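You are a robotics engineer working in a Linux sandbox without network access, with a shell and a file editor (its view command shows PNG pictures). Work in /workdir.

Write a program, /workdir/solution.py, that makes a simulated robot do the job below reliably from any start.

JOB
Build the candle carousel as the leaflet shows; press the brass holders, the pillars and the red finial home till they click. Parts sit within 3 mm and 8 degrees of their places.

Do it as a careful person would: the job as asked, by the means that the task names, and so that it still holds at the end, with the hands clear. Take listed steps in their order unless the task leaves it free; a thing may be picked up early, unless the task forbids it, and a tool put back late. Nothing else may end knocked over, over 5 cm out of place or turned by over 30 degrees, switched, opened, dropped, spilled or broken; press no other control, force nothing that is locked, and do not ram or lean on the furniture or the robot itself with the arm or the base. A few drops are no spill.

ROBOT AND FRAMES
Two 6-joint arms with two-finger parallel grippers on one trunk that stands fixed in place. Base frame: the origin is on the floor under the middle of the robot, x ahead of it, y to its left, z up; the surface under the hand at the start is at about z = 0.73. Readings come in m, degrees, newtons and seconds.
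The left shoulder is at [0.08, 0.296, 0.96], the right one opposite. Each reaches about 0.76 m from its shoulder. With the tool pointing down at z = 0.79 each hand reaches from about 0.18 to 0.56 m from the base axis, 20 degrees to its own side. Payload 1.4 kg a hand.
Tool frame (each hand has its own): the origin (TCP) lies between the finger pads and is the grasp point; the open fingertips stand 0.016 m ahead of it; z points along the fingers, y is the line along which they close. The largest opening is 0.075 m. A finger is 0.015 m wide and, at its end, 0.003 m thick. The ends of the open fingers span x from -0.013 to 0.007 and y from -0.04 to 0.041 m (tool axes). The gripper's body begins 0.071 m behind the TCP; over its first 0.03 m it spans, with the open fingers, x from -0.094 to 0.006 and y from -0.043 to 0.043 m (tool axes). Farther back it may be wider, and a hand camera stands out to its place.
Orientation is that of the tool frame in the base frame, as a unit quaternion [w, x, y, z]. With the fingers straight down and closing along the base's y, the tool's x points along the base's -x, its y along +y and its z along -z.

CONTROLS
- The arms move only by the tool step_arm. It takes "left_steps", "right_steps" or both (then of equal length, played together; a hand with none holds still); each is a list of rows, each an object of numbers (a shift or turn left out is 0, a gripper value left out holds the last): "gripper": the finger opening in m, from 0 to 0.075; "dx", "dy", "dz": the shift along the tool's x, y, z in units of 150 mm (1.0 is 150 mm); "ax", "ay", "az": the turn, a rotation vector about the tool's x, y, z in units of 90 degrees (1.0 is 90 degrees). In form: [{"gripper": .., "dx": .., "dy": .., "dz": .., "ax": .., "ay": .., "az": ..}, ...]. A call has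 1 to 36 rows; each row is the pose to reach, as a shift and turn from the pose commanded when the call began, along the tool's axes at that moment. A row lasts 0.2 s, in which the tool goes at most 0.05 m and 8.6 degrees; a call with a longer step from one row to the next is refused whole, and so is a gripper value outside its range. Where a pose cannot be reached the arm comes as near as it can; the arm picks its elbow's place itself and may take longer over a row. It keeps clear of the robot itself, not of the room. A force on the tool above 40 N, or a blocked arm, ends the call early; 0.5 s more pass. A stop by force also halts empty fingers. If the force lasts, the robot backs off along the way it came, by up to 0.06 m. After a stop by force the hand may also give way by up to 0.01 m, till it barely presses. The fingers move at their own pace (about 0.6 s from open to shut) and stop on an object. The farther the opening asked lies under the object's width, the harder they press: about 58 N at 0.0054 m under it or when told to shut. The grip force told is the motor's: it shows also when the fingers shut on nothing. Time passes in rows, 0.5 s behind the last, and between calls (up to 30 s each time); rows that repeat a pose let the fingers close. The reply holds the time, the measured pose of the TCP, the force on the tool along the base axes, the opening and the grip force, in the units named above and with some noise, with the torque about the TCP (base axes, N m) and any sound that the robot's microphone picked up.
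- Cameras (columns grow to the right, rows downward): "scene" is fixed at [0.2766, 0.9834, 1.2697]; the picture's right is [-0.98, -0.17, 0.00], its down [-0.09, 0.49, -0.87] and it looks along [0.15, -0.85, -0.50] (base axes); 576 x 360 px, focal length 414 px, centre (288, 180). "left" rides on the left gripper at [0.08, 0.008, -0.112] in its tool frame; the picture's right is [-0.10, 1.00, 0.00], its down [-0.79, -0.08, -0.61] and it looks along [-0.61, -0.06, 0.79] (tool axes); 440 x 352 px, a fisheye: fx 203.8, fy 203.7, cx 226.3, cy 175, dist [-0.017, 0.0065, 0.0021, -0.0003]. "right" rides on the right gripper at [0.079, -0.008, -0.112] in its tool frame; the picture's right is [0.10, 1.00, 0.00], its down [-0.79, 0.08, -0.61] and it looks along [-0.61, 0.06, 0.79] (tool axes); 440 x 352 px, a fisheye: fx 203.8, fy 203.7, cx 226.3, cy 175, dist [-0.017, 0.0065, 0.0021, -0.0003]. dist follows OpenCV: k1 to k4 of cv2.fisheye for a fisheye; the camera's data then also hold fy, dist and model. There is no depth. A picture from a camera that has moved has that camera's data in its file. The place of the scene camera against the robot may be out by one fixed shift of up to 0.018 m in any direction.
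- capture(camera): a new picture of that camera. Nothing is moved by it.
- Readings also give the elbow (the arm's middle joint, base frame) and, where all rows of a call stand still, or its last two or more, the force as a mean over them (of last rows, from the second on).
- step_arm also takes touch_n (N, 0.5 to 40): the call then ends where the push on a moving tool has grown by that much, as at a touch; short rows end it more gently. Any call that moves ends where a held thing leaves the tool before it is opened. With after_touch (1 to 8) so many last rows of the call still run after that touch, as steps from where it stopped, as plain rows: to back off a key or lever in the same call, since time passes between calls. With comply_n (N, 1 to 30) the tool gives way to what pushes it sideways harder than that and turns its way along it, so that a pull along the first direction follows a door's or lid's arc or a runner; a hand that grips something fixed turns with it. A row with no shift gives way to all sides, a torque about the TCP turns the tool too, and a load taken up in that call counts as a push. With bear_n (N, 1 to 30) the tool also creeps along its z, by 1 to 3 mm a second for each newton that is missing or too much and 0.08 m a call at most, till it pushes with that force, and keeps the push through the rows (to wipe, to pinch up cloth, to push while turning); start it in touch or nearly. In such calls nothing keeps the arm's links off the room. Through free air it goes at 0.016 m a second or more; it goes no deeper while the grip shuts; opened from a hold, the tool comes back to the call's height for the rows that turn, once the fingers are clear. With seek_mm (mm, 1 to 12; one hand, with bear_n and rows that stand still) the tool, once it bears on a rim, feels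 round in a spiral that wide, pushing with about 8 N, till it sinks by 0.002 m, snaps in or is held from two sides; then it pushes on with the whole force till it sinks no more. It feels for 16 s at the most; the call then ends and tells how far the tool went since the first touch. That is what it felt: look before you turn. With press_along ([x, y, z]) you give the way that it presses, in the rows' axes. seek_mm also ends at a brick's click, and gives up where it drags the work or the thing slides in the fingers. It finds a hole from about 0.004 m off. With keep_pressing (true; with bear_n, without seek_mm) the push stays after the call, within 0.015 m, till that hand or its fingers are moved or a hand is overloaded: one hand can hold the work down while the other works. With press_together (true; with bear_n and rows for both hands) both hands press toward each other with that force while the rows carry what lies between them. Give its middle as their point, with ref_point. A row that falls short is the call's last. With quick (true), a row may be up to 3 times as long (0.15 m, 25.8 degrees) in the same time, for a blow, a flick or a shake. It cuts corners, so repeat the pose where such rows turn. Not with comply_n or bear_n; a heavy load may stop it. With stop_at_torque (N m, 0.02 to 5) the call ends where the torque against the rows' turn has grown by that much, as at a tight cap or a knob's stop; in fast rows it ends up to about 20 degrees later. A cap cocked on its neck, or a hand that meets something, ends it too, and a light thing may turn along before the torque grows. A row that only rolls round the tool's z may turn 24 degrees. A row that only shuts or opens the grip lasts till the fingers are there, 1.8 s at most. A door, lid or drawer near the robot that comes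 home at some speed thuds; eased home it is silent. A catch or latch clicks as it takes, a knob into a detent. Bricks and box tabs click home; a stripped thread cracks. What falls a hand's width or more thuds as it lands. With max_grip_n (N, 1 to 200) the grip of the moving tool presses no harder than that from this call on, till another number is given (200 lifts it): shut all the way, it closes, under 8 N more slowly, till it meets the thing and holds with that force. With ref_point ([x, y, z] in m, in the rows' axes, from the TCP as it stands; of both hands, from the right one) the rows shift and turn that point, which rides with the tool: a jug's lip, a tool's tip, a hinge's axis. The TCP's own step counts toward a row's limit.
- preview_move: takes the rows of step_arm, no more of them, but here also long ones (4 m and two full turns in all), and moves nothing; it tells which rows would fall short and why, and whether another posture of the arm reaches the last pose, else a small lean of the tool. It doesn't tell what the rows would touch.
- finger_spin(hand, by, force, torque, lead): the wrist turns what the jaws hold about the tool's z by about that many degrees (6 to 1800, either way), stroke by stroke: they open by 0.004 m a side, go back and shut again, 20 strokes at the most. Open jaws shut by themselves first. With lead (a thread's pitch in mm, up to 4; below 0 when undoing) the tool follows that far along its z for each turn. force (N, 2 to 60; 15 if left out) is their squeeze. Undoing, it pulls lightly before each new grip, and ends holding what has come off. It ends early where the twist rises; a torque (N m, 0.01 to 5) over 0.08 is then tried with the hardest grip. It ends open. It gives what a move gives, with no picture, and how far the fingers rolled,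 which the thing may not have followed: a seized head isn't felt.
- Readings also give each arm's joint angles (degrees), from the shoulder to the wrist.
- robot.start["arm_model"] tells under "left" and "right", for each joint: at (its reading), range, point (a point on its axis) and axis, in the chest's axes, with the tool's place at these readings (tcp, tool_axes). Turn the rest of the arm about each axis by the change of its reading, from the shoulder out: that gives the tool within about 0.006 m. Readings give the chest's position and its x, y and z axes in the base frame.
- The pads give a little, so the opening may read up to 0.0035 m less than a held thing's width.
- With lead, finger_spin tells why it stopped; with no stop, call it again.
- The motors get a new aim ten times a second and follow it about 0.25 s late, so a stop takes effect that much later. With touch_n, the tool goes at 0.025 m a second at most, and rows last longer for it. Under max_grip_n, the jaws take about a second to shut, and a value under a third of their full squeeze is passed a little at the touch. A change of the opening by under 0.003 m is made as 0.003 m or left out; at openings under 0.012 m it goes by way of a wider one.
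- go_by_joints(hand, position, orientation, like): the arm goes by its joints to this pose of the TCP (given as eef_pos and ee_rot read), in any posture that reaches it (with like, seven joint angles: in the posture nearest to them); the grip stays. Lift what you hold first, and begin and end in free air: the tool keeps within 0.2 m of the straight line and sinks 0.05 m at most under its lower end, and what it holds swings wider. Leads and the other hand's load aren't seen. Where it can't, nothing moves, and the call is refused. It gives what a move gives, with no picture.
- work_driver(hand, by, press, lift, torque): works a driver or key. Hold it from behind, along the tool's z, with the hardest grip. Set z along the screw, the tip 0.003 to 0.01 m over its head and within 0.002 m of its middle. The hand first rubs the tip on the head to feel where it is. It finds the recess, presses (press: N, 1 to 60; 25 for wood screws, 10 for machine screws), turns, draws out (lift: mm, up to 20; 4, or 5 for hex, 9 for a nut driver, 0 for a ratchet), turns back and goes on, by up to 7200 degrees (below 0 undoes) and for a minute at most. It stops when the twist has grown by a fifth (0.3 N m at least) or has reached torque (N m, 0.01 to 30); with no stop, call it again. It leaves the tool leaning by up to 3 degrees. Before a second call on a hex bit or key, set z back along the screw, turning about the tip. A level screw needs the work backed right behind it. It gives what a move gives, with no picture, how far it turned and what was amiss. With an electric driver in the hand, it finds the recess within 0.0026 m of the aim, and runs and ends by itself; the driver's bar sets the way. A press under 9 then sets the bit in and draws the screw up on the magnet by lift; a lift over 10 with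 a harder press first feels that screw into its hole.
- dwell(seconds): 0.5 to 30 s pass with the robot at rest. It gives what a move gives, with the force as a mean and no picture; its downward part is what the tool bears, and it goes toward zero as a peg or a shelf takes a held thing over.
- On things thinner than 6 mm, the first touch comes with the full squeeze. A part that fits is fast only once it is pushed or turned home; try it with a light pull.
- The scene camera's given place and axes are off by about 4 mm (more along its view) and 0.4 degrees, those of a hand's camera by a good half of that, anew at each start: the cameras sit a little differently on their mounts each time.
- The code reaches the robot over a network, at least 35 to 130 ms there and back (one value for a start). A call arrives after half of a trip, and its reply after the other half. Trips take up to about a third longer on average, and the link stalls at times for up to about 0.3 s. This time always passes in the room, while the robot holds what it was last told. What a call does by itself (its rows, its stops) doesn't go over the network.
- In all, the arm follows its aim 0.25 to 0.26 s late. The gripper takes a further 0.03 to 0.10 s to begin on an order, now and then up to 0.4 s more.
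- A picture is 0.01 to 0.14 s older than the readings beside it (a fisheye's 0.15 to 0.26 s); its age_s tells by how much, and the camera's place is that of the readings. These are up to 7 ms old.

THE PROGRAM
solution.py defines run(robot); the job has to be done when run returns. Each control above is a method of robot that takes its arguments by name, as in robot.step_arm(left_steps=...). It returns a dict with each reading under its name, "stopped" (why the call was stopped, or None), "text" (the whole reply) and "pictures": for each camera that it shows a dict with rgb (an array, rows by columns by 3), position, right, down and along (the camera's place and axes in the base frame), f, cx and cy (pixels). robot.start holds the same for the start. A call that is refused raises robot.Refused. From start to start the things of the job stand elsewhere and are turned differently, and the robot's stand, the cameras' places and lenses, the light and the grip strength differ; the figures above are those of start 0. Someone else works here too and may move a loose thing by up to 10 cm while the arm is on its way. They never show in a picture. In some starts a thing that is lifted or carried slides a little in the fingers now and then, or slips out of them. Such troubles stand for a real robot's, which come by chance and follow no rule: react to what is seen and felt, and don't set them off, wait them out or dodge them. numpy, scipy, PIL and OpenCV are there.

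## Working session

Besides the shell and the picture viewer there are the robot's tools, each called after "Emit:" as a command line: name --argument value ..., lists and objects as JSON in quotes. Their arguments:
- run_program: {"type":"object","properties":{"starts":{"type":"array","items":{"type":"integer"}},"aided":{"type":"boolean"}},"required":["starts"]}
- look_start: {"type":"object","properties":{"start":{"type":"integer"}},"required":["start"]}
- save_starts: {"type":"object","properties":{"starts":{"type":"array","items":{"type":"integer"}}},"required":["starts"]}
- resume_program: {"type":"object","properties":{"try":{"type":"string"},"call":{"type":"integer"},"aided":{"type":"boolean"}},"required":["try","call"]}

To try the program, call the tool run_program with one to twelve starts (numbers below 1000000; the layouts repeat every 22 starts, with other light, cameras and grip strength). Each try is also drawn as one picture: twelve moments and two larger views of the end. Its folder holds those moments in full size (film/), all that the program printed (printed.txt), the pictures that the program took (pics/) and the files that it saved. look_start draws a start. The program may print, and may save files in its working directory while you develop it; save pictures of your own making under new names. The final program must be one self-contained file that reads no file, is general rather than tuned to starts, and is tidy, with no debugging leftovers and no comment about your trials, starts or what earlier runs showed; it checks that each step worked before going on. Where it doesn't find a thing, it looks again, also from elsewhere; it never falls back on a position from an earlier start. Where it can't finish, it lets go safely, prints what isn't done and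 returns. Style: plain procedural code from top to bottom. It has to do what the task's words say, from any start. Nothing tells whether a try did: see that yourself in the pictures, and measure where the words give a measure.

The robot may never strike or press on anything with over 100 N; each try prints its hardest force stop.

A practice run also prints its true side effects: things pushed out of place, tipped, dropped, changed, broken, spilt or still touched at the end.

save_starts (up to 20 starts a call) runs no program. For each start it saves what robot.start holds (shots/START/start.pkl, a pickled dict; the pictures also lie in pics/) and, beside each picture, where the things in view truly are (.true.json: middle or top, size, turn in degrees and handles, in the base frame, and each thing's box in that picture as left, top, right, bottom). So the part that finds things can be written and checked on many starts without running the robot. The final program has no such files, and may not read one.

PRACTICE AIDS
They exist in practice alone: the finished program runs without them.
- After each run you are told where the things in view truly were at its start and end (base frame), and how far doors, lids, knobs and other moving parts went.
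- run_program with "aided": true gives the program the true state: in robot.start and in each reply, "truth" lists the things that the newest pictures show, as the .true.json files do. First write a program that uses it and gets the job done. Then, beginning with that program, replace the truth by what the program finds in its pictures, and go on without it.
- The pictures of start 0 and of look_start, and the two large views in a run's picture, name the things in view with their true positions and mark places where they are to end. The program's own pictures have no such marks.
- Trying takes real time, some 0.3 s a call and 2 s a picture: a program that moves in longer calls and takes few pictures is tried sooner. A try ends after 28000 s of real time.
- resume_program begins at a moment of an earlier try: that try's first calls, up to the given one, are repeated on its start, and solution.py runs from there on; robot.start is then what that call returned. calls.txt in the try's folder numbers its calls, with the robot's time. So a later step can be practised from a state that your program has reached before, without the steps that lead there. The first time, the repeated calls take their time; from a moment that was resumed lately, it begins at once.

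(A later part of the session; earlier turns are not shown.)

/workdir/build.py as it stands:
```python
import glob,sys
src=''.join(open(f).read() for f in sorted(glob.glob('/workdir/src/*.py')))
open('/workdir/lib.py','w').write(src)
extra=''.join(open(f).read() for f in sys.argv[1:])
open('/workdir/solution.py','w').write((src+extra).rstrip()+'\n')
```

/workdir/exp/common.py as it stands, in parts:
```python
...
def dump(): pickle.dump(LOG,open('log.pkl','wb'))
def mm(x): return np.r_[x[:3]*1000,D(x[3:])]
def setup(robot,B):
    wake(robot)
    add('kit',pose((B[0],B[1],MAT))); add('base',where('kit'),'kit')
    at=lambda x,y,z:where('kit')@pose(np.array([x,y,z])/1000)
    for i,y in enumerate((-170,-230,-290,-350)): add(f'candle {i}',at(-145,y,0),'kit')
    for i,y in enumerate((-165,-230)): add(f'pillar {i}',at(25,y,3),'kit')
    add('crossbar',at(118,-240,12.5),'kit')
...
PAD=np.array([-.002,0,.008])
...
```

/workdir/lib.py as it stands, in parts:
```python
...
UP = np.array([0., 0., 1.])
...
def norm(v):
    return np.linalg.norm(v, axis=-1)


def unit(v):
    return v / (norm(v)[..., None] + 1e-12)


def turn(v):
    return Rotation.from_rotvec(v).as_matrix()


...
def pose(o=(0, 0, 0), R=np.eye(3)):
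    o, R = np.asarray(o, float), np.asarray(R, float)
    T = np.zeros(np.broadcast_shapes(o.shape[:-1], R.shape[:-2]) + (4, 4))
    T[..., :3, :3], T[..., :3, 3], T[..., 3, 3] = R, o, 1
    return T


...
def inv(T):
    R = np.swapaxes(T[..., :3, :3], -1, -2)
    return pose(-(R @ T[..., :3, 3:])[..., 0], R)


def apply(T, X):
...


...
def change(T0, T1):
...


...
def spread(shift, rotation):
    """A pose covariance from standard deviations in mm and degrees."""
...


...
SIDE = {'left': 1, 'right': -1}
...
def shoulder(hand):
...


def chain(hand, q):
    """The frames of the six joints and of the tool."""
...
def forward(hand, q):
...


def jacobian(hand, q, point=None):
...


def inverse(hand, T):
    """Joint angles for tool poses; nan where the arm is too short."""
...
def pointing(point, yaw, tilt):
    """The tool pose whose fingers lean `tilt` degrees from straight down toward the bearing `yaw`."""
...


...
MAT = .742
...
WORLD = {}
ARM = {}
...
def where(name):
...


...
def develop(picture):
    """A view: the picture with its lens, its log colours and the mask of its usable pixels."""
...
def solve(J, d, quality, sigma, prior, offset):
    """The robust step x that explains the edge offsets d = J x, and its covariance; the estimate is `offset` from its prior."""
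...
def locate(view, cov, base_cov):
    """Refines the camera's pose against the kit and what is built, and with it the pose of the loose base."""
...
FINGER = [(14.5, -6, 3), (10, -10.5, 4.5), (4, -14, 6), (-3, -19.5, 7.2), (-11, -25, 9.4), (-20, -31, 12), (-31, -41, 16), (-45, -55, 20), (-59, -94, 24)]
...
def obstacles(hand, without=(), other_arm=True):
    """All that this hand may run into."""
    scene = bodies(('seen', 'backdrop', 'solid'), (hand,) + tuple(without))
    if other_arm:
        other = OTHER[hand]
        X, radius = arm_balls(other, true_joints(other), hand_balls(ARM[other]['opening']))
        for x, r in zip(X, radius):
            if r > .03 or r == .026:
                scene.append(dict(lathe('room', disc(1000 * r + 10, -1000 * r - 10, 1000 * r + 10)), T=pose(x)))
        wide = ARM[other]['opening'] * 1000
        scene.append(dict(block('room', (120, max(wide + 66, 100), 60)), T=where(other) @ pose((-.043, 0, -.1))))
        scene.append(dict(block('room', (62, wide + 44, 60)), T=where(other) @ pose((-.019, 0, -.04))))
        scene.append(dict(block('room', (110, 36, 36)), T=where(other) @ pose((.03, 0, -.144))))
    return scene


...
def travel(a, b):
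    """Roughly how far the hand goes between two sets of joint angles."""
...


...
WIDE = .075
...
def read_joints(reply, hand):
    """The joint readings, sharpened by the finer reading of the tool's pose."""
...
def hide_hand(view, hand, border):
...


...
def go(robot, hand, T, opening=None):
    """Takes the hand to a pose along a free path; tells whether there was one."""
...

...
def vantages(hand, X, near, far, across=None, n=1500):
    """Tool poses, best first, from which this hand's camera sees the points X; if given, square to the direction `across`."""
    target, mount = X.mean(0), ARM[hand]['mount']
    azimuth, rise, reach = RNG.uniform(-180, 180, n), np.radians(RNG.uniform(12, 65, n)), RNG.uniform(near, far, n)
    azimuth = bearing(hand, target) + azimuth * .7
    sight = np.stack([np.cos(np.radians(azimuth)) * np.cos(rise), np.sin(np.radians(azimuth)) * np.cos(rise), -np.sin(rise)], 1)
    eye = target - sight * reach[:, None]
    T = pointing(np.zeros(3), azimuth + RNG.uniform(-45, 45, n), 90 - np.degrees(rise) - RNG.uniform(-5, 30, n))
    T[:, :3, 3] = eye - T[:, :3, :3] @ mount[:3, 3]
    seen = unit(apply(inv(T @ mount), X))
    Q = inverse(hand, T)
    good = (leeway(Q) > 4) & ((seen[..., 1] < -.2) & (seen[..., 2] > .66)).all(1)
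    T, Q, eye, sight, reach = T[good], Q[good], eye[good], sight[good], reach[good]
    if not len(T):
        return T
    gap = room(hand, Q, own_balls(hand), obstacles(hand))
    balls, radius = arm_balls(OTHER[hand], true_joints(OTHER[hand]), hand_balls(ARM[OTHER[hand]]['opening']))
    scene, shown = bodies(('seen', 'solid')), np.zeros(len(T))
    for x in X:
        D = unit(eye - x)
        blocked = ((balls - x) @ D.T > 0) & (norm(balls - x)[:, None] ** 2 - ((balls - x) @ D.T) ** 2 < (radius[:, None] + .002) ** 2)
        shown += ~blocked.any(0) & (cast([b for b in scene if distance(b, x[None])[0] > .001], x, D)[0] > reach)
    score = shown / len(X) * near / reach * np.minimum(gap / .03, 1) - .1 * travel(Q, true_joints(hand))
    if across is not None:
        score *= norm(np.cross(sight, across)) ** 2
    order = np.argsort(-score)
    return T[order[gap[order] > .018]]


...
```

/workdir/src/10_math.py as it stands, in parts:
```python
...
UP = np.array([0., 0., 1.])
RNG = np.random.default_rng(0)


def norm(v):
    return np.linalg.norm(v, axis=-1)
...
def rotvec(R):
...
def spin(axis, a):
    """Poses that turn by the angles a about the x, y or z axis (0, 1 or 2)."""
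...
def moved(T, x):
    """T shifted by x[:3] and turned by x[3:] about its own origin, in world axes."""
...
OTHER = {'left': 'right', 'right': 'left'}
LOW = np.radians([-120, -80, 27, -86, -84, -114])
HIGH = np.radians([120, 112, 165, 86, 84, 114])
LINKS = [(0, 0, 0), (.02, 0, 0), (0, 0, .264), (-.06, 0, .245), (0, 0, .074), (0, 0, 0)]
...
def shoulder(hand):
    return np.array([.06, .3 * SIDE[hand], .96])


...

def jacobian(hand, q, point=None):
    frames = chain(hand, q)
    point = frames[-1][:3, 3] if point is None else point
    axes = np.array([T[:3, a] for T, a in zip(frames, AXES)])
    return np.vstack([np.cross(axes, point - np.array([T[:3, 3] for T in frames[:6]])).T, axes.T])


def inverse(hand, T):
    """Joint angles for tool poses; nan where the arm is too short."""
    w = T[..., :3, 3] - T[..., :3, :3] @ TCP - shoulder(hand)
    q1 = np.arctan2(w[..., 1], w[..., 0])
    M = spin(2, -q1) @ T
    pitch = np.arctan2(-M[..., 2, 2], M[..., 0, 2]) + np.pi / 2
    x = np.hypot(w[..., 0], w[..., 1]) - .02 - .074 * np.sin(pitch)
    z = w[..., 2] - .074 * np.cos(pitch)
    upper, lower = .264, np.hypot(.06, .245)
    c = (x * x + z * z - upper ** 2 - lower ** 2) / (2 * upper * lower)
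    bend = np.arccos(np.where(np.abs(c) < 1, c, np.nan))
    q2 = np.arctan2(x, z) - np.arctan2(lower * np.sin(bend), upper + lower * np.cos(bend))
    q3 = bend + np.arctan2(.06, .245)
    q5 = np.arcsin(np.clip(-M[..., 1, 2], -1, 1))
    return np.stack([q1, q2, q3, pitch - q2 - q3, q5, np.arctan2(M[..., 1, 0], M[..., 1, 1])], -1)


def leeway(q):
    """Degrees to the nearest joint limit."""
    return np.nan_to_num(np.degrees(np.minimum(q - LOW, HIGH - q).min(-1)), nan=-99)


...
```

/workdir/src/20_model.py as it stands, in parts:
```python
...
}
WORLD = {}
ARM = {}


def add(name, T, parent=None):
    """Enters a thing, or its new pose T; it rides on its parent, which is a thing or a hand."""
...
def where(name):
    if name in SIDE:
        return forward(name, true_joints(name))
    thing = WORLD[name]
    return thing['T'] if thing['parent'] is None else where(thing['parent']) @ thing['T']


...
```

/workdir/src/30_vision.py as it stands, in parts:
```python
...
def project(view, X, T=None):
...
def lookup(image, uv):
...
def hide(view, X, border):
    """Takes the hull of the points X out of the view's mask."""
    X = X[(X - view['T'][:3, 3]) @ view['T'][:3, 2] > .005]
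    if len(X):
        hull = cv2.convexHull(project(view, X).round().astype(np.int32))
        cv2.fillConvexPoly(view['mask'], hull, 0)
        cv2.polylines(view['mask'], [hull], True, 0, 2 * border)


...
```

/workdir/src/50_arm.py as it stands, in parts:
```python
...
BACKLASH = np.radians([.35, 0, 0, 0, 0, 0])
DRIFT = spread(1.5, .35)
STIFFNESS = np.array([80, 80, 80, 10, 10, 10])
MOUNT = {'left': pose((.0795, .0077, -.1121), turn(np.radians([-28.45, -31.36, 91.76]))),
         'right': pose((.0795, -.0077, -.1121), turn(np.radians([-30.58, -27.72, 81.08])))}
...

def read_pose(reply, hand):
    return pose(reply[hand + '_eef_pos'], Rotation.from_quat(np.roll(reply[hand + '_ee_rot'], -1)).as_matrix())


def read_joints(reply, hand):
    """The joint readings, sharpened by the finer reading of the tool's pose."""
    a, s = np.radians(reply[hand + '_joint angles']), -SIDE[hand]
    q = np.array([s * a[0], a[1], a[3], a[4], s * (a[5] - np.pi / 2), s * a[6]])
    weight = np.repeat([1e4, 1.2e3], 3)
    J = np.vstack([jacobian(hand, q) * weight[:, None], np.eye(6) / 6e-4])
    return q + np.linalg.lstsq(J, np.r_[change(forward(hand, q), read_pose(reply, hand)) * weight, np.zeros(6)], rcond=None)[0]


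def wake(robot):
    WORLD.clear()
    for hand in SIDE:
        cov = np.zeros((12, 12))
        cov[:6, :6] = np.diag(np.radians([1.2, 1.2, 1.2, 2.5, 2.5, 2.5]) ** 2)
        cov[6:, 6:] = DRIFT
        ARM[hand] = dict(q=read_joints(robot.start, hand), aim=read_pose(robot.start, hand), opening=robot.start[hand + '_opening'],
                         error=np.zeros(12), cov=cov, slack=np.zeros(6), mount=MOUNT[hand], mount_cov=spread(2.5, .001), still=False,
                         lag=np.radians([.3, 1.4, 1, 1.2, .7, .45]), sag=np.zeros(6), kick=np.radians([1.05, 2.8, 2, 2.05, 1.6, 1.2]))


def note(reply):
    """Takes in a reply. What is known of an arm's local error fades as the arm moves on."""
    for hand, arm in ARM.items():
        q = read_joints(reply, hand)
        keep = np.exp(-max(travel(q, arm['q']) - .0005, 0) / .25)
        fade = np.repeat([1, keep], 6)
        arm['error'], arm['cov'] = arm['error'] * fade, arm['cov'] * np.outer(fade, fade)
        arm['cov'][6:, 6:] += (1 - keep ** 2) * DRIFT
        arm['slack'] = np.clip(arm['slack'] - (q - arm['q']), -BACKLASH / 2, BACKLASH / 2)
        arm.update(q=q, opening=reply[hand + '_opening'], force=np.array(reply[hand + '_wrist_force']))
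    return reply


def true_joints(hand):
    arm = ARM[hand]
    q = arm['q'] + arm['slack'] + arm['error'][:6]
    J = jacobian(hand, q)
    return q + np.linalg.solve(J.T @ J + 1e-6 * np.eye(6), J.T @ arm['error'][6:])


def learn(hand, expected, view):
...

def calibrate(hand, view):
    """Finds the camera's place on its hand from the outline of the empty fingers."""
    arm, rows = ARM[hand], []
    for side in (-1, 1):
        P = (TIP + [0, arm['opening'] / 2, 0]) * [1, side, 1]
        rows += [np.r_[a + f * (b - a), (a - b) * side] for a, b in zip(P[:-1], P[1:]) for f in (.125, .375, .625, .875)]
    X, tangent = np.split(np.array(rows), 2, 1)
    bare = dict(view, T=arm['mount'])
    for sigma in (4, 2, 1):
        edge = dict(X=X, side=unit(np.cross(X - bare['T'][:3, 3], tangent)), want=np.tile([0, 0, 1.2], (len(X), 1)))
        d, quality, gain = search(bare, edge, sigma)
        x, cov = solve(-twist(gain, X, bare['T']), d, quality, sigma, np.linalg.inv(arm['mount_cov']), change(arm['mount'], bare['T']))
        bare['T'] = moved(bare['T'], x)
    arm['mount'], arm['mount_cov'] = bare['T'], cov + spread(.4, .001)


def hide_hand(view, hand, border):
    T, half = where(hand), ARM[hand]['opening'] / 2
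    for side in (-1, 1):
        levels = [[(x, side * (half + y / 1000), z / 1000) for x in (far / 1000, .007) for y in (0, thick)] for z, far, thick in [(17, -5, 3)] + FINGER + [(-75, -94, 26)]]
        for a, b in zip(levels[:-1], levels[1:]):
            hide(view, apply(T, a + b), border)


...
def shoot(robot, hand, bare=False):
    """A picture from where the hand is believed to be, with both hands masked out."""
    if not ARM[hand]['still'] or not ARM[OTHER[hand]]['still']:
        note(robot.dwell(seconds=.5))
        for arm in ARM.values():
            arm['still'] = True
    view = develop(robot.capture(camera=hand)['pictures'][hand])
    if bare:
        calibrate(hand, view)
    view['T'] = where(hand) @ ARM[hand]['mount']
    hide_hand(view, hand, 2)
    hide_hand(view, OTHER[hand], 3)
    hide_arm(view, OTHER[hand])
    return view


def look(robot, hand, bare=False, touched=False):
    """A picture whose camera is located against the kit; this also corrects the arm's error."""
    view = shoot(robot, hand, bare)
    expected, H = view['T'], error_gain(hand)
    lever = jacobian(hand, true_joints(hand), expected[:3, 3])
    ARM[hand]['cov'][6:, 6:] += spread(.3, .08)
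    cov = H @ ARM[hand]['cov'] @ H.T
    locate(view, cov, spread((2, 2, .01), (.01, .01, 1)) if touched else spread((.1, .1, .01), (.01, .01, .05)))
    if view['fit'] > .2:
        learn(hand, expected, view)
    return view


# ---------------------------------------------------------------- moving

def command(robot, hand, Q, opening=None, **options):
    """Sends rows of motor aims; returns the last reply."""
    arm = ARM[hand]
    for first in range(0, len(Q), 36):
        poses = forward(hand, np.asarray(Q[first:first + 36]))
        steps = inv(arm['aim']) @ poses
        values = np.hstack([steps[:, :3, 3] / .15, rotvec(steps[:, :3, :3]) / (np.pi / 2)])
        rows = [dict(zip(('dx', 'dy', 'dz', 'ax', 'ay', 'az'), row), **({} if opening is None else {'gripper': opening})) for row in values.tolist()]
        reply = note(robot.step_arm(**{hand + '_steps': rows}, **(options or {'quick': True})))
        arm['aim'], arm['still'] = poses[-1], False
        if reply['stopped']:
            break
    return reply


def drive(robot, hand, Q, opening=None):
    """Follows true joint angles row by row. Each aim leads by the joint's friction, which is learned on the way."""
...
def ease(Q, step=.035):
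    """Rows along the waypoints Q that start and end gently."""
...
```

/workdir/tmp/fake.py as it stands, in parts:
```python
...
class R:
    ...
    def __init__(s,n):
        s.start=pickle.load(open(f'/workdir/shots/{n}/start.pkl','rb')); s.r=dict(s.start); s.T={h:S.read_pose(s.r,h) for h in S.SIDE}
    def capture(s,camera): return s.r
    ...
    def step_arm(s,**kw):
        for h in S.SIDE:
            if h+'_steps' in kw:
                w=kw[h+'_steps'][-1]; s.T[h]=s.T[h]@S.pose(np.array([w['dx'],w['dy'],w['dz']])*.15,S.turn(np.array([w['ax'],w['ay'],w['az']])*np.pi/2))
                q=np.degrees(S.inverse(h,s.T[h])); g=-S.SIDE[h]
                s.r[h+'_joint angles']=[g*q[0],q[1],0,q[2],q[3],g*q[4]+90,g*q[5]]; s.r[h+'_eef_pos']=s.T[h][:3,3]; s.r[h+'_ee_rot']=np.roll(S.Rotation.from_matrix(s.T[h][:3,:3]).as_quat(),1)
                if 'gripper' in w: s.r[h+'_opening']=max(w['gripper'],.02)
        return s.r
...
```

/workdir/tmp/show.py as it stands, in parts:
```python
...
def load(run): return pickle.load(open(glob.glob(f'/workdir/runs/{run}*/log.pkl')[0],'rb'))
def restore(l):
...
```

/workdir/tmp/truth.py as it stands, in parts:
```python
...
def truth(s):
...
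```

View /workdir/tmp/a.png

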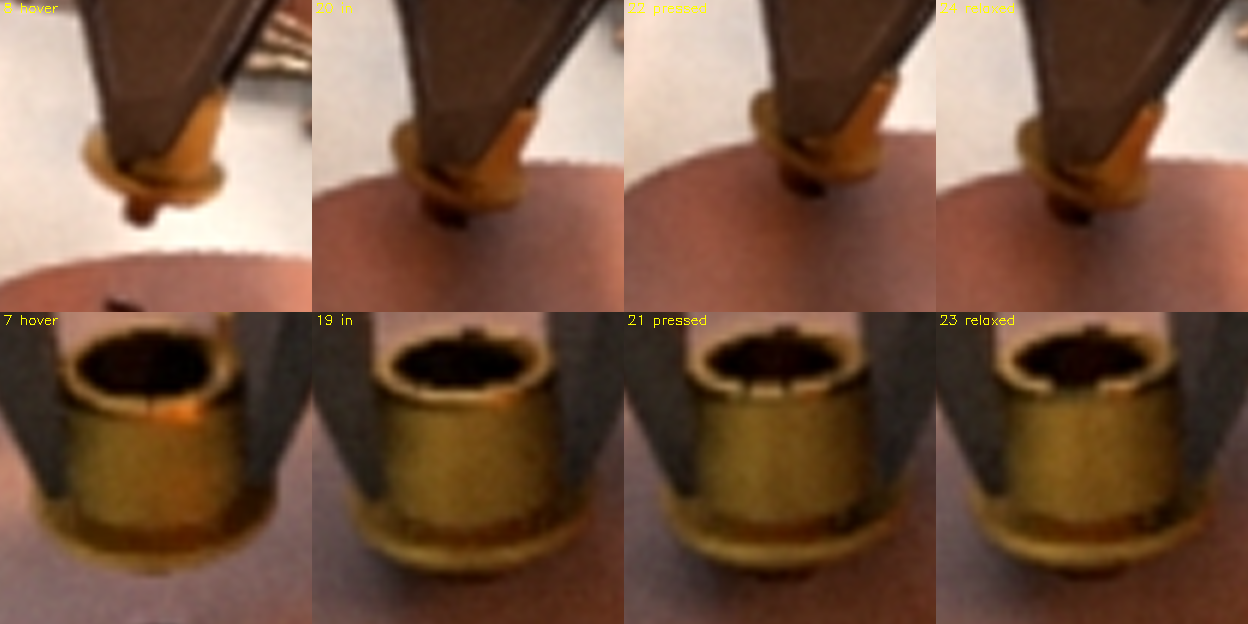

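```bash
cd /workdir
cat > tmp/fl.py <<'E'
import sys; sys.path.insert(0,'/workdir/tmp')
from show import *
np.set_printoptions(precision=2,suppress=True,linewidth=200)
L=load('013'); out=[]
for i in (7,19,21,23,25):
    v=restore(L[i]); locate(v,spread(6,1.5),spread(.1,.01)); T=v['T']@inv(ARM['left']['mount']); q=ARM['left']['q']
    J=jacobian('left',q,where('holder 1')[:3,3]); tau=J[:3].T@ARM['left']['force']
    print(i,'%.2f'%v['fit'],np.degrees(inverse('left',T)-q),tau,'cmd-q',np.degrees(inverse('left',ARM['left']['aim'])-q))
mounts={h:ARM[h]['mount'] for h in SIDE}
W=pickle.loads(pickle.dumps(WORLD)); WORLD['holder 1'].update(parent=None,T=pose((.379,.338,MAT)))
for run in('005','006','007'):
  for l in pickle.load(open(f'runs/{run}_start6/log.pkl','rb')):
    h=l['h']; q=read_joints(l['r'],h); v=develop(l['pic'])
    for g in SIDE: ARM[g].update(q=read_joints(l['r'],g),slack=np.zeros(6),opening=l['r'][g+'_opening']); ARM[g]['error'][6:]=0
    v['T']=where(h)@mounts[h]; hide_hand(v,h,2); locate(v,spread(5,1.2),spread(.01,.01))
    out.append((run,h,q,v['T']@inv(mounts[h]),v['fit'],np.sqrt(np.diag(v['cov'])),l['tag']))
pickle.dump(out,open('tmp/fl.pkl','wb'))
for o in out:
    if o[0]=='005': print(o[1],np.degrees(o[2]).round(),np.degrees(inverse(o[1],o[3])-o[2]),'%.2f'%o[4])
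E
python tmp/fl.py
```

```text
7 0.60 [ 0.11 -0.65  0.93 -0.66 -0.83 -2.99] [-0.01  0.3   0.77  0.5   0.   -0.01] cmd-q [-0.38  1.08 -1.21  0.47 -1.05  0.55]
19 0.59 [ 0.01 -0.64  0.87 -0.73 -0.95 -2.87] [-0.04 -1.97 -0.6   0.31 -0.01 -0.  ] cmd-q [-0.    2.36 -0.13 -0.01 -0.16  0.13]
21 0.59 [ 0.04 -1.66  0.47 -1.   -1.08 -2.87] [ -0.12 -12.57  -7.04  -0.61  -0.09   0.02] cmd-q [ 0.08  9.02  5.61  3.77  0.44 -0.03]
23 0.61 [ 0.17 -0.55  0.91 -0.83 -0.84 -2.86] [-0.17 -1.62 -0.86 -0.05  0.06 -0.02] cmd-q [0.15 0.73 0.39 0.13 0.14 0.12]
25 0.55 [-0.09 -0.47  0.86 -0.62 -0.99 -2.94] [-0.18  0.9   0.64  0.12  0.11 -0.03] cmd-q [-0.03 -1.66 -1.07  1.26 -0.16  0.11]
left [-27.  51.  63.  49.  -6. -19.] [-0.41 -0.94  1.85 -1.13 -1.2  -3.09] 0.72
left [-22.  44.  86.  25.  10.  18.] [-0.04 -0.59  1.31 -0.84 -1.09 -3.13] 0.68
left [-21.  33. 112.  -2.   1.   1.] [-0.25 -0.42  0.97 -0.64 -0.74 -2.84] 0.62
left [-24.  41.  88.  33. -12. -39.] [-0.06 -0.69  1.23 -0.96 -1.06 -2.96] 0.72
left [-14.  42.  74.  63.  -1.  -0.] [ 0.11 -0.79  1.01 -0.93 -1.1  -3.14] 0.69
left [ 0. 32. 82. 65. -1. -0.] [ 0.15 -0.82  1.05 -1.08 -0.8  -3.14] 0.71
left [19. 37. 83. 62. -0. -0.] [ 0.06 -1.03  1.05 -0.77 -0.68 -3.17] 0.66
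left [ 11.  34. 105.  43.  -0.  -0.] [ 0.07 -0.11  0.18 -0.27 -0.37 -2.94] 0.61
left [  7.  20. 136.  -8.  -0.  -0.] [ 0.17 -0.39  0.78 -0.88 -0.52 -3.15] 0.60
left [-25.  29. 113.  37.   0.  -0.] [-0.01 -0.14 -0.13  0.23 -0.56 -2.89] 0.64
left [-28.  13. 142.  -2. -10. -20.] [ 0.24 -0.41  0.74 -0.67 -0.75 -2.72] 0.60
left [17. 28. 86. 64. -1. -1.] [ 0.16 -0.95  0.9  -0.92 -0.68 -3.11] 0.70
left [13. 55. 49. 57. -1. -1.] [ 0.07 -0.32  0.2   0.01 -0.74 -3.21] 0.29
left [13. 46. 84. 13. -1. -0.] [ 0.09 -0.27  0.34  0.15 -0.64 -3.23] 0.27
left [ 5. 56. 42. 72.  4. 28.] [-0.07 -1.34  1.88 -1.09 -0.7  -3.1 ] 0.64
left [ 0. 25. 67. 85.  1.  1.] [ 0.1  -0.81  0.6  -0.55 -0.51 -2.91] 0.65
left [-13.  35. 105. -51.  -2.   0.] [-0.08 -0.54  0.61 -0.34 -0.92 -3.06] 0.00
left [-27.  42.  94. -48. -16.   0.] [-0.08 -0.54  0.61 -0.34 -0.92 -3.06] 0.00
left [-34.  48.  77. -32. -23.  -2.] [-0.08 -0.54  0.61 -0.34 -0.92 -3.06] 0.00
left [-34.  48.  92. -44. -23.  -2.] [-0.08 -0.54  0.61 -0.34 -0.92 -3.06] 0.00
left [-25.  44. 104. -50. -16.  -1.] [-0.08 -0.54  0.61 -0.34 -0.92 -3.06] 0.00
left [-14.  39. 113. -55.  -5.  -1.] [-0.08 -0.54  0.61 -0.34 -0.92 -3.06] 0.00
left [-15.  39. 120. -59.  -5.  -1.] [-0.15 -0.22  1.01 -1.2  -0.84 -2.63] 0.46
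left [-27.  42. 113. -56. -15.  -2.] [-0.08 -0.54  0.61 -0.34 -0.92 -3.06] 0.00
right [ 19.  24. 102.  54.  -0.  -1.] [ 1.65 -1.56  1.39 -1.71  1.91 -0.76] 0.61
right [ 29.  12. 123.  16.  -1.  -1.] [ 1.69 -1.73  1.43 -1.57  2.47 -0.92] 0.65
right [ 10.   2. 146. -11.  -1.  -0.] [ 1.4  -2.45  1.82 -1.4   2.4  -1.16] 0.64
right [ 34.   3. 143. -22.  23.  14.] [ 2.28 -1.91  1.34 -0.97  3.28 -1.09] 0.65
right [  6.  -4. 160. -44.   1.   1.] [ 1.83 -3.35  1.78 -0.23  3.3  -1.13] 0.65
right [  6. -13. 131.  11.   1.   0.] [ 1.59 -2.6   1.39 -0.78  2.72 -1.  ] 0.67
right [12. 36. 58. 64.  1.  0.] [ 1.02 -2.49  3.4  -2.91  2.35 -1.  ] 0.71
right [12. 43. 48. 65.  1.  1.] [ 1.28 -2.87  4.28 -3.28  2.34 -1.08] 0.71
right [-3. 42. 52. 63.  1.  1.] [ 0.67 -2.85  4.24 -3.14  2.04 -1.25] 0.67
right [21. 42. 53. 60. -0.  0.] [ 1.35 -2.5   3.71 -3.14  2.36 -1.01] 0.73
right [38. 43. 49. 67. -0.  0.] [ 1.63 -2.11  3.34 -3.17  2.5  -0.81] 0.69
right [40. 43. 56. 50. -0.  0.] [ 1.46 -2.02  3.32 -3.24  2.75 -1.01] 0.65
right [42. 23. 96. 43. -0. -0.] [ 1.59 -1.03  1.06 -1.73  2.54 -0.72] 0.68
right [ 46.  18. 127.   3.  -1.   0.] [ 1.76 -1.15  1.15 -1.69  2.82 -0.9 ] 0.63
right [ 26.   3. 136.  21.  -0.  -0.] [ 1.98 -2.15  1.46 -1.46  2.54 -0.42] 0.63
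right [ -0.   5. 118.  56.   1.   0.] [ 1.14 -2.24  1.32 -1.32  1.94 -0.84] 0.66
```

```bash
cd /workdir; cat > tmp/fl2.py <<'E'
import sys; sys.path.insert(0,'/workdir/tmp')
from show import *
np.set_printoptions(precision=2,suppress=True,linewidth=200)
out=[o for o in pickle.load(open('tmp/fl.pkl','rb')) if o[4]>.55 and o[0]=='005']
def feats(h,q,slack):
    F=chain(h,q); J=jacobian(h,q); p=F[-1][:3,3]; R=F[-1][:3,:3]; d={}
    d['joint']=J*np.radians(2)
    d['shift']=np.vstack([np.eye(3),np.zeros((3,3))])*.005
    d['lean']=np.vstack([np.cross(np.eye(3),p-shoulder(h)).T,np.eye(3)])[:,:2]*np.radians(.5)
    d['tool']=np.vstack([R,np.zeros((3,3))])*.002
    d['toolrot']=np.vstack([np.zeros((3,3)),R])*np.radians(.3)
    d['link']=np.vstack([np.stack([unit(F[2][:3,3]-F[1][:3,3]),unit(F[3][:3,3]-F[2][:3,3])],1),np.zeros((3,2))])*.002
    tau=np.zeros(6)
    for m,x,n in[(1.,(F[1][:3,3]+F[2][:3,3])/2,2),(.8,(F[2][:3,3]+F[3][:3,3])/2,3),(.4,F[3][:3,3],3),(1.,apply(F[-1],[-.03,0,-.12]),6)]:
        tau[:n]+=(jacobian(h,q,x)[2]*-9.81*m)[:n]
    d['flex']=(J*tau)[:,1:5]/[600,600,150,150]
    d['slack']=(J*slack)[:,[0,4,5]]*np.radians(.2)
    d['gain']=J*(q-[0,.5,1.6,.5,0,0])*.01
    d['sin']=np.hstack([J*np.sin(q),J*np.cos(q)])*np.radians(.5)
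    return d
w=np.repeat([1000,np.degrees(1)*4],3)
for names in [['joint'],['joint','shift'],['joint','flex'],['joint','shift','flex'],['joint','shift','slack'],['joint','shift','slack','flex'],['joint','shift','slack','lean'],['joint','link','slack'],['joint','tool','slack'],['joint','slack','gain'],['joint','slack','sin'],['joint','shift','slack','sin'],['joint','shift','slack','flex','lean','tool','toolrot'],['joint','shift','slack','flex','lean','tool','toolrot','sin']]:
    for h in SIDE:
        O=[o for o in out if o[1]==h]; A=[];b=[];last=O[0][2]
        for o in O:
            d=feats(h,o[2],-np.sign(o[2]-last)); last=o[2]; A.append(np.hstack([d[n] for n in names])*w[:,None]); b.append(change(forward(h,o[2]),o[3])*w)
        A=np.array(A);b=np.array(b); res=[]
        def sol(A,b): A=A.reshape(-1,A.shape[-1]); return np.linalg.solve(A.T@A+np.eye(A.shape[1]),A.T@b.ravel())
        for i in range(len(O)): res.append(b[i]-A[i]@sol(np.delete(A,i,0),np.delete(b,i,0)))
        print('+'.join(names),h,np.sqrt(np.mean(np.square(res),0))/[1,1,1,4,4,4],sol(A,b)[6:] if len(names)<5 and 'sin' not in names else '')
E
python tmp/fl2.py
```

```text
joint left [1.47 1.07 1.51 0.26 0.34 0.21] []
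joint right [1.96 2.38 2.84 0.28 0.23 0.22] []
joint+shift left [1.24 1.19 1.5  0.29 0.33 0.21] [-0.2   0.4  -0.12]
joint+shift right [1.07 1.22 0.97 0.15 0.16 0.2 ] [-1.82  0.55  0.62]
joint+flex left [1.11 1.07 1.53 0.24 0.34 0.21] [ 0.34  0.2   1.73 -0.02]
joint+flex right [1.5  2.47 1.33 0.3  0.31 0.23] [ 1.56 -0.4   1.28  0.15]
joint+shift+flex left [0.98 1.17 1.43 0.26 0.32 0.21] [-0.17  0.28 -0.37  0.5  -0.47  1.76 -0.  ]
joint+shift+flex right [0.76 1.15 0.92 0.14 0.16 0.2 ] [-1.64  0.6   0.41  0.6  -0.22  1.17  0.21]
joint+shift+slack left [1.26 1.33 1.5  0.29 0.33 0.17] [-0.19  0.4  -0.12 -0.1   0.23  0.67]
joint+shift+slack right [1.09 1.3  0.97 0.16 0.16 0.22] [-1.83  0.53  0.62  0.08  0.09  0.1 ]
joint+shift+slack+flex left [1.01 1.31 1.43 0.26 0.33 0.17] [-0.17  0.28 -0.38 -0.09  0.25  0.64  0.5  -0.47  1.74 -0.03]
joint+shift+slack+flex right [0.78 1.26 0.92 0.15 0.17 0.21] [-1.63  0.6   0.4  -0.02  0.11  0.11  0.61 -0.22  1.17  0.19]
joint+shift+slack+lean left [1.23 1.4  1.15 0.22 0.28 0.15] [-0.39  0.41 -0.08 -0.1   0.39  0.49  0.68 -1.29]
joint+shift+slack+lean right [1.07 1.2  0.76 0.1  0.15 0.21] [-1.86  0.54  0.57  0.06  0.1   0.07 -0.17 -1.11]
joint+link+slack left [1.46 1.22 1.54 0.26 0.34 0.17] [-0.57  0.25 -0.05  0.33  0.68]
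joint+link+slack right [1.8  2.43 1.54 0.3  0.18 0.23] [ 0.17 -1.95 -0.49  0.63  0.13]
joint+tool+slack left [1.34 1.68 1.24 0.27 0.33 0.18] [ 0.88  0.26 -0.89  0.02  0.16  0.74]
joint+tool+slack right [1.76 2.05 2.26 0.17 0.15 0.22] [ 1.63  2.11 -2.59 -0.57  0.17  0.22]
joint+slack+gain left [1.37 1.27 1.69 0.23 0.3  0.18] [-0.09  0.37  0.56  0.21  0.68 -0.1  -0.74  0.9  -0.02]
joint+slack+gain right [1.89 2.08 1.3  0.29 0.27 0.24] [ 0.14  0.49  0.16  1.17  1.42 -0.54 -0.94 -0.05 -0.76]
joint+slack+sin left [1.39 1.28 1.74 0.23 0.3  0.18] 
joint+slack+sin right [1.71 2.02 1.39 0.3  0.29 0.23] 
joint+shift+slack+sin left [1.09 1.36 1.4  0.26 0.27 0.19] 
joint+shift+slack+sin right [0.94 1.22 1.01 0.14 0.15 0.21] 
joint+shift+slack+flex+lean+tool+toolrot left [1.03 1.48 0.99 0.2  0.28 0.15] 
joint+shift+slack+flex+lean+tool+toolrot right [0.55 1.1  0.44 0.1  0.14 0.21] 
joint+shift+slack+flex+lean+tool+toolrot+sin left [1.   1.49 1.02 0.2  0.25 0.16] 
joint+shift+slack+flex+lean+tool+toolrot+sin right [0.62 1.05 0.51 0.1  0.14 0.2 ] 
```

```bash
cd /workdir; python - <<'E'
import re
s=open('src/10_math.py').read()
s=s.replace("""LOW = np.radians([-120, -80, 27, -86, -84, -114])""","""SHOULDER = {hand: np.array([.06, .3 * side, .96]) for hand, side in SIDE.items()}
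LOW = np.radians([-120, -80, 30, -85, -84, -114])""").replace("HIGH = np.radians([120, 112, 165, 86, 84, 114])","HIGH = np.radians([120, 112, 165, 85, 84, 114])")
s=s.replace("""    return np.array([.06, .3 * SIDE[hand], .96])
""","""    return SHOULDER[hand] + ARM[hand]['error'][6:9]
""")
s=s.replace("""RNG = np.random.default_rng(0)
""","""RNG = np.random.default_rng(0)
WORLD = {}  # the things, by name
ARM = {}  # what is known of each arm
""")
s=s.replace("""Joint angles for tool poses; nan where the arm is too short.""","""Joint angles for tool poses; where the arm is too short, its elbow is straight and beyond the limit.""")
s=s.replace("np.arccos(np.where(np.abs(c) < 1, c, np.nan))","np.arccos(np.clip(c, -1, 1))")
s=s.replace("np.nan_to_num(np.degrees(np.minimum(q - LOW, HIGH - q).min(-1)), nan=-99)","np.degrees(np.minimum(q - LOW, HIGH - q).min(-1))")
s=s.replace("""def jacobian(hand, q, point=None):
    frames = chain(hand, q)
    point = frames[-1][:3, 3] if point is None else point
""","""def jacobian(hand, q, point):
    frames = chain(hand, q)
""")
open('src/10_math.py','w').write(s)
s=open('src/20_model.py').read()
s=s.replace("WORLD = {}\nARM = {}\n","").replace("return forward(name, true_joints(name))","return ARM[name]['T']")
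open('src/20_model.py','w').write(s)
for f in ('40_space','60_watch'):
    s=open(f'src/{f}.py').read()
    s=s.replace("true_joints(OTHER[hand])","ARM[OTHER[hand]]['true']").replace("true_joints(hand)","ARM[hand]['true']").replace("true_joints(other)","ARM[other]['true']")
    open(f'src/{f}.py','w').write(s)
s=open('src/50_arm.py').read()
a=s.index('def read_pose'); b=s.index('def calibrate')
s=s[:a]+'''def read_joints(reply, hand):
    """The joint readings, sharpened by the finer reading of the tool's pose."""
    a, s = np.radians(reply[hand + '_joint angles']), -SIDE[hand]
    q = np.array([s * a[0], a[1], a[3], a[4], s * (a[5] - np.pi / 2), s * a[6]])
    read = pose(reply[hand + '_eef_pos'] + ARM[hand]['error'][6:9], Rotation.from_quat(np.roll(reply[hand + '_ee_rot'], -1)).as_matrix())
    weight = np.repeat([1e4, 1.2e3], 3)
    J = np.vstack([jacobian(hand, q, read[:3, 3]) * weight[:, None], np.eye(6) / 6e-4])
    return q + np.linalg.lstsq(J, np.r_[change(forward(hand, q), read) * weight, np.zeros(6)], rcond=None)[0]


def wake(robot):
    """An arm's error has 20 terms: 6 joint offsets, the shoulder's shift (3) and lean (2), 3 for sag and 6 local ones."""
    WORLD.clear()
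    for hand in SIDE:
        sizes = np.r_[np.radians([2, 1.2, 1.2, 2.5, 2.5, 2.5]), .014, .014, .005, .008, .008, .04, .03, .1, np.sqrt(np.diag(DRIFT))]
        arm = ARM[hand] = dict(error=np.zeros(20), cov=np.diag(sizes ** 2), slack=np.zeros(6), mount=MOUNT[hand], mount_cov=spread(2.5, .001),
                               lag=np.radians([.35, 1.4, 1, 1.2, .7, .5]), sag=np.zeros(6), kick=np.radians([1.05, 2.8, 2, 2.05, 1.6, 1.2]), still=True)
        arm['q'] = arm['aim'] = read_joints(robot.start, hand)
    note(robot.start)


def error_gain(hand, q, point):
    """How the pose of a point that rides on the tool depends on the terms of the arm's error."""
    T, J, eye = forward(hand, q), jacobian(hand, q, point), np.eye(3)
    sag = J * jacobian(hand, q, apply(T, (-.03, 0, -.12)))[2]
    lean = np.vstack([np.cross(eye, point - shoulder(hand)).T, eye])
    local = np.vstack([np.cross(eye, point - T[:3, 3]).T, eye])
    return np.hstack([J, np.eye(6, 3), lean[:, :2], sag[:, 1:4], np.eye(6, 3), local])


def reckon(hand):
    arm = ARM[hand]
    q = arm['q'] + arm['slack'] + arm['error'][:6]
    T = forward(hand, q)
    arm['T'] = moved(T, error_gain(hand, q, T[:3, 3])[:, 9:] @ arm['error'][9:])
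    arm['true'] = inverse(hand, arm['T'])


def note(reply):
    """Takes in a reply. What is known of an arm's local error fades as the arm moves on."""
    for hand, arm in ARM.items():
        q = read_joints(reply, hand)
        keep = np.exp(-max(travel(q, arm['q']) - .0005, 0) / .2)
        fade = np.r_[np.ones(14), np.full(6, keep)]
        arm['error'], arm['cov'] = arm['error'] * fade, arm['cov'] * np.outer(fade, fade)
        arm['cov'][14:, 14:] += (1 - keep ** 2) * DRIFT
        arm['slack'] = np.clip(arm['slack'] - (q - arm['q']), -BACKLASH / 2, BACKLASH / 2)
        arm.update(q=q, opening=reply[hand + '_opening'], force=np.array(reply[hand + '_wrist_force']))
        reckon(hand)
    return reply


def learn(hand, H, expected, view):
    """Updates the arm's error from a camera pose that was expected and then measured."""
    arm = ARM[hand]
    S = H @ arm['cov'] @ H.T
    gain = arm['cov'] @ H.T @ np.linalg.inv(S)
    arm['error'] = arm['error'] + gain @ change(expected, view['T'])
    arm['cov'] = arm['cov'] - gain @ (S - view['cov']) @ gain.T
    reckon(hand)
    arm['error'][14:] += change(where(hand), view['T'] @ inv(arm['mount']))
    reckon(hand)


'''+s[b:]
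a=s.index('def look('); b=s.index('# ---------------------------------------------------------------- moving')
s=s[:a]+'''def place_view(hand, view, touched=False):
    """Locates a view's camera against the kit; this also corrects the arm's error. After a touch, arm and base may have given way."""
    arm, expected = ARM[hand], view['T']
    H = error_gain(hand, arm['true'], expected[:3, 3])
    arm['cov'][14:, 14:] += spread(2, .5) if touched else spread(.3, .08)
    locate(view, H @ arm['cov'] @ H.T, spread((2, 2, .01), (.01, .01, 1)) if touched else spread((.1, .1, .01), (.01, .01, .05)))
    if view['fit'] > .25:
        learn(hand, H, expected, view)
    else:
        view['T'] = expected
    return view


def look(robot, hand, bare=False, touched=False):
    return place_view(hand, shoot(robot, hand, bare), touched)


'''+s[b:]
s=s.replace("DRIFT = spread(1.5, .35)","DRIFT = spread(1.1, .25)")
s=s.replace("""        poses = forward(hand, np.asarray(Q[first:first + 36]))
        steps = inv(arm['aim']) @ poses
""","""        aims = np.asarray(Q[first:first + 36])
        steps = inv(forward(hand, arm['aim'])) @ forward(hand, aims)
""").replace("= poses[-1], False","= aims[-1], False")
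s=s.replace("true_joints(hand)","ARM[hand]['true']").replace("(ARM[hand]['true'] - arm['q']","(arm['true'] - arm['q']")
s=s.replace("""    Q = np.vstack([ARM[hand]['true'], Q[~np.isnan(Q).any(1)]])
    return drive(robot, hand, ease(Q, step), opening)""","""    return drive(robot, hand, ease(np.vstack([ARM[hand]['true'], Q]), step), opening)""")
s=s.replace("for z, far, thick in [(17, -5, 3)] + FINGER","for z, far, thick in [(16, -4, 3)] + FINGER").replace("hide_hand(view, OTHER[hand], 3)","hide_hand(view, OTHER[hand], 1)")
open('src/50_arm.py','w').write(s)
s=open('src/30_vision.py').read()
s=s.replace("cv2.polylines(view['mask'], [hull], True, 0, 2 * border)","cv2.polylines(view['mask'], [hull], True, 0, 2 * border - 1)")
open('src/30_vision.py','w').write(s)
E
cat > src/70_find.py <<'E'
# ---------------------------------------------------------------- finding the kit

def in_kit(x, y, z=0):
    return where('kit') @ pose(np.array([x, y, z]) / 1000)


def lay_out(T):
    """Enters the kit as it is packed."""
    WORLD.clear()
    add('kit', T)
    add('base', T, 'kit')
    add('crossbar', in_kit(118, -240, 12.5), 'kit')
    for i in range(4):
        add(f'candle {i}', in_kit(-145, -170 - 60 * i), 'kit')
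    for i in range(2):
        add(f'pillar {i}', in_kit(25, -165 - 65 * i, 3), 'kit')


def guess_kit(view):
    """Where the grey mat with the brown base on it matches a plan view of the picture best."""
    step, best = .005, (-2, None)
    x, y = np.meshgrid(np.arange(0, 1.1, step), np.arange(-.8, .9, step), indexing='ij')
    uv = project(view, np.dstack([x, y, 0 * x + MAT + .008]))
    seen = lookup(view['mask'], uv).astype(np.float32)
    warmth = np.minimum(lookup(view['colours'][..., :2].sum(2), uv), 1.2) * seen
    u, v = np.meshgrid(np.arange(-46, 47) * step, np.arange(-90, 91) * step, indexing='ij')
    for yaw in np.radians(np.arange(-24, 25, 4)):
        a, b = u * np.cos(yaw) + v * np.sin(yaw), v * np.cos(yaw) - u * np.sin(yaw)
        used = ((np.abs(a + .02) < .195) & (np.abs(b) < .43)).astype(np.float32)
        warm = used * ((np.abs(a + .02) > .17) | (np.abs(b) > .4) | (np.hypot(a, b) < .108))
        n, k, w, wk, ww = [cv2.matchTemplate(image, kernel, cv2.TM_CCORR)
                           for image, kernel in ((seen, used), (seen, warm), (warmth, used), (warmth, warm), (warmth * warmth, used))]
        score = (n * wk - w * k) / np.sqrt(np.maximum((n * k - k * k) * (n * ww - w * w), 1e5)) * np.minimum(n / 5000, 1) - .1 * abs(yaw)
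        i, j = np.unravel_index(score.argmax(), score.shape)
        best = max(best, (score[i, j], pose((x[i + 46, 0], y[0, j + 90], MAT)) @ spin(2, yaw)), key=lambda item: item[0])
    return best[1]


E
cat > tmp/k1.py <<'E'
import sys,time; sys.path.insert(0,'/workdir/tmp')
from show import *; from truth import truth
np.set_printoptions(precision=2,suppress=True,linewidth=200)
class R:
    def __init__(s,n): s.start=pickle.load(open(f'/workdir/shots/{n}/start.pkl','rb'))
    def capture(s,camera): return s.start
for n in range(0,40):
    r=R(n); wake(r); B=[t['centre'] for t in truth(n) if t['name']=='carousel base'][0]; out=[]
    for h in SIDE:
        wake(r); v=shoot(r,h,True); T=guess_kit(v); lay_out(T); place_view(h,v); out.append('%s %s yaw %3.0f fit %.2f'%(h,((T[:2,3]-B[:2])*1000).round(),np.degrees(rotvec(T[:3,:3])[2]),v['fit']))
    print(n,*out)
E
python build.py; time python tmp/k1.py
```

```text
0 left [ -70. -480.] yaw -12 fit 0.18 right [-210. -455.] yaw -24 fit 0.11
1 left [10. 10.] yaw   4 fit 0.61 right [-30.   5.] yaw   4 fit 0.64
2 left [-20.   0.] yaw   4 fit 0.65 right [15. -5.] yaw   0 fit 0.59
3 left [ -5. 115.] yaw  -4 fit 0.30 right [ 5. 60.] yaw   0 fit 0.47
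4 left [ -5. -20.] yaw  -4 fit 0.68 right [10. 30.] yaw  -4 fit 0.63
5 left [-15.  30.] yaw   4 fit 0.55 right [ 35. -10.] yaw  -4 fit 0.59
6 left [-10. -20.] yaw  -4 fit 0.65 right [-15.  -5.] yaw  -4 fit 0.61
7 left [ -80. -420.] yaw -12 fit 0.14 right [-10.  20.] yaw   0 fit 0.67
8 left [ -45. -420.] yaw  -4 fit 0.16 right [  5. -30.] yaw   0 fit 0.55
9 left [  60. -520.] yaw  -4 fit 0.16 right [ 0. 15.] yaw  -4 fit 0.63
10 left [  0. -20.] yaw   4 fit 0.59 right [-25.  15.] yaw   4 fit 0.62
11 left [ -45. -460.] yaw   0 fit 0.21 right [-25. -25.] yaw  -4 fit 0.62
12 left [0. 0.] yaw   0 fit 0.62 right [10. 10.] yaw  -4 fit 0.56
13 left [ 0. 10.] yaw   0 fit 0.62 right [-20. -35.] yaw  -4 fit 0.68
14 left [-25.  20.] yaw   4 fit 0.59 right [20.  5.] yaw  -4 fit 0.54
15 left [ -5. -20.] yaw   4 fit 0.69 right [ 5. 15.] yaw   0 fit 0.62
16 left [0. 0.] yaw  -4 fit 0.65 right [15. 10.] yaw  -4 fit 0.61
17 left [-15.  40.] yaw   4 fit 0.62 right [  0. -20.] yaw  -4 fit 0.64
18 left [-105. -450.] yaw -16 fit 0.16 right [-5. 10.] yaw   0 fit 0.63
19 left [ 10. -40.] yaw   0 fit 0.64 right [-20. -25.] yaw   4 fit 0.60
20 left [ 5. 15.] yaw   4 fit 0.56 right [ 10. 380.] yaw  -4 fit 0.19
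21 left [ 15. -20.] yaw  -4 fit 0.61 right [-15.  10.] yaw   0 fit 0.62
22 left [ -25. -485.] yaw  -4 fit 0.20 right [-215. -460.] yaw -24 fit 0.11
23 left [10. 10.] yaw   4 fit 0.60 right [-30.  10.] yaw   4 fit 0.55
24 left [-15.   0.] yaw   4 fit 0.63 right [ 0. 25.] yaw  -4 fit 0.54
25 left [115. -45.] yaw   4 fit 0.21 right [ 0. 75.] yaw  -4 fit 0.32
26 left [ -70. -520.] yaw  -8 fit 0.27 right [15. 30.] yaw  -4 fit 0.68
27 left [ 5. 20.] yaw   4 fit 0.59 right [-330.  340.] yaw  -4 fit 0.03
28 left [-10. -20.] yaw  -4 fit 0.62 right [ 0. -5.] yaw  -4 fit 0.64
29 left [ -70. -420.] yaw  -8 fit 0.13 right [-10.  15.] yaw  -4 fit 0.62
30 left [-10.  30.] yaw  -4 fit 0.62 right [  5. -25.] yaw   0 fit 0.59
31 left [-5.  5.] yaw   4 fit 0.61 right [ 0. 15.] yaw  -4 fit 0.65
32 left [  0. -20.] yaw   4 fit 0.69 right [-25.  15.] yaw   4 fit 0.65
33 left [ -50. -465.] yaw  -4 fit 0.18 right [-10. -25.] yaw  -4 fit 0.70
34 left [0. 0.] yaw   0 fit 0.63 right [10. 15.] yaw  -4 fit 0.61
35 left [ 0. 10.] yaw   4 fit 0.63 right [-30. 380.] yaw   4 fit 0.14
36 left [-30.  15.] yaw   4 fit 0.58 right [20. 10.] yaw  -4 fit 0.71
37 left [  0. -15.] yaw   4 fit 0.59 right [-20.  55.] yaw  -4 fit 0.68
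38 left [0. 5.] yaw  -4 fit 0.65 right [15. 10.] yaw  -4 fit 0.61
39 left [95. 45.] yaw  16 fit 0.17 right [-15. -20.] yaw  -4 fit 0.61
real	0m27.696s
user	0m33.644s
sys	0m1.062s
```

```bash
cd /workdir; python - <<'E'
s=open('src/70_find.py').read()
s=s.replace("np.radians(np.arange(-24, 25, 4))","np.radians([0, -10, 10, -20, 20])").replace("- .1 * abs(yaw)","- .4 * abs(yaw)")
s+='''# bearing from the shoulder, distance, tilt and yaw of the poses that overlook the table (left arm; mirrored for the right)
OVERLOOKS = [(-35, .3, 12, -15), (-50, .23, 0, -10), (0, .38, 22, 0), (5, .19, 0, 0), (42, .28, 6, 10)]


def overlook(robot, hand, index):
    side, (toward, reach, tilt, yaw) = SIDE[hand], OVERLOOKS[index]
    point = SHOULDER[hand] + reach * turn(UP * np.radians(side * toward))[:, 0] + UP * (.05 if tilt > 10 else .025)
    return go(robot, hand, pointing(point, side * yaw, tilt), WIDE)


def find_kit(robot, hand):
    """Ties an arm to the kit, and enters the kit if it is not known yet; returns the view that did it, or None."""
    for index in range(len(OVERLOOKS)):
        overlook(robot, hand, index)
        view = shoot(robot, hand, bare=True)
        expected, guess, known = view['T'], guess_kit(view), 'kit' in WORLD
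        if not known:
            lay_out(guess)
        view['T'] = where('kit') @ inv(guess) @ expected
        for _ in range(2):
            locate(view, spread((12, 12, 7), 2.5), spread(.01, .01))
            if view['fit'] > .45:
                learn(hand, error_gain(hand, ARM[hand]['true'], expected[:3, 3]), expected, view)
                return view
        if not known:
            WORLD.clear()
    return None


'''
open('src/70_find.py','w').write(s)
E
cat > exp/e4.py <<'E'
def run(robot):
    wake(robot); fits=[]
    for h in SIDE:
        v=find_kit(robot,h); keep(v,h); fits.append(v['fit'])
        for i in range(1,5):
            ok=overlook(robot,h,i); T0=where(h); v=keep(look(robot,h,bare=True),h); fits.append(v['fit'] if ok else -1); x=mm(change(T0,where(h))); print('%.0f/%.1f'%(norm(x[:3]),norm(x[3:])),end=' ')
    print('\n',np.array(fits),where('kit')[:2,3]); dump()
E
sed -i 's/^def setup(robot,B):/def setup(robot,B):\n    wake(robot); lay_out(pose((B[0],B[1],MAT)))\ndef _old(robot,B):/' exp/common.py
sed -i 's/S.read_pose(s.r,h)/S.pose(s.r[h+"_eef_pos"],S.Rotation.from_quat(np.roll(s.r[h+"_ee_rot"],-1)).as_matrix())/; s/q=np.degrees(S.inverse(h,s.T\[h\]))/q=np.degrees(S.inverse(h,S.pose(S.ARM[h]["error"][6:9])@s.T[h]))/' tmp/fake.py
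python build.py exp/common.py exp/e4.py; python tmp/fake.py 2>&1 | tail -4
```

```text
  File "/workdir/solution.py", line 982, in keep
    LOG.append(dict(tag=tag,view={k:(v.astype(np.uint8) if k=='image' else v) for k,v in view.items() if k!='colours'},world=pickle.loads(pickle.dumps(WORLD)),arm=pickle.loads(pickle.dumps(ARM))))
                                                                                         ^^^^^^^^^^
AttributeError: 'NoneType' object has no attribute 'items'
```

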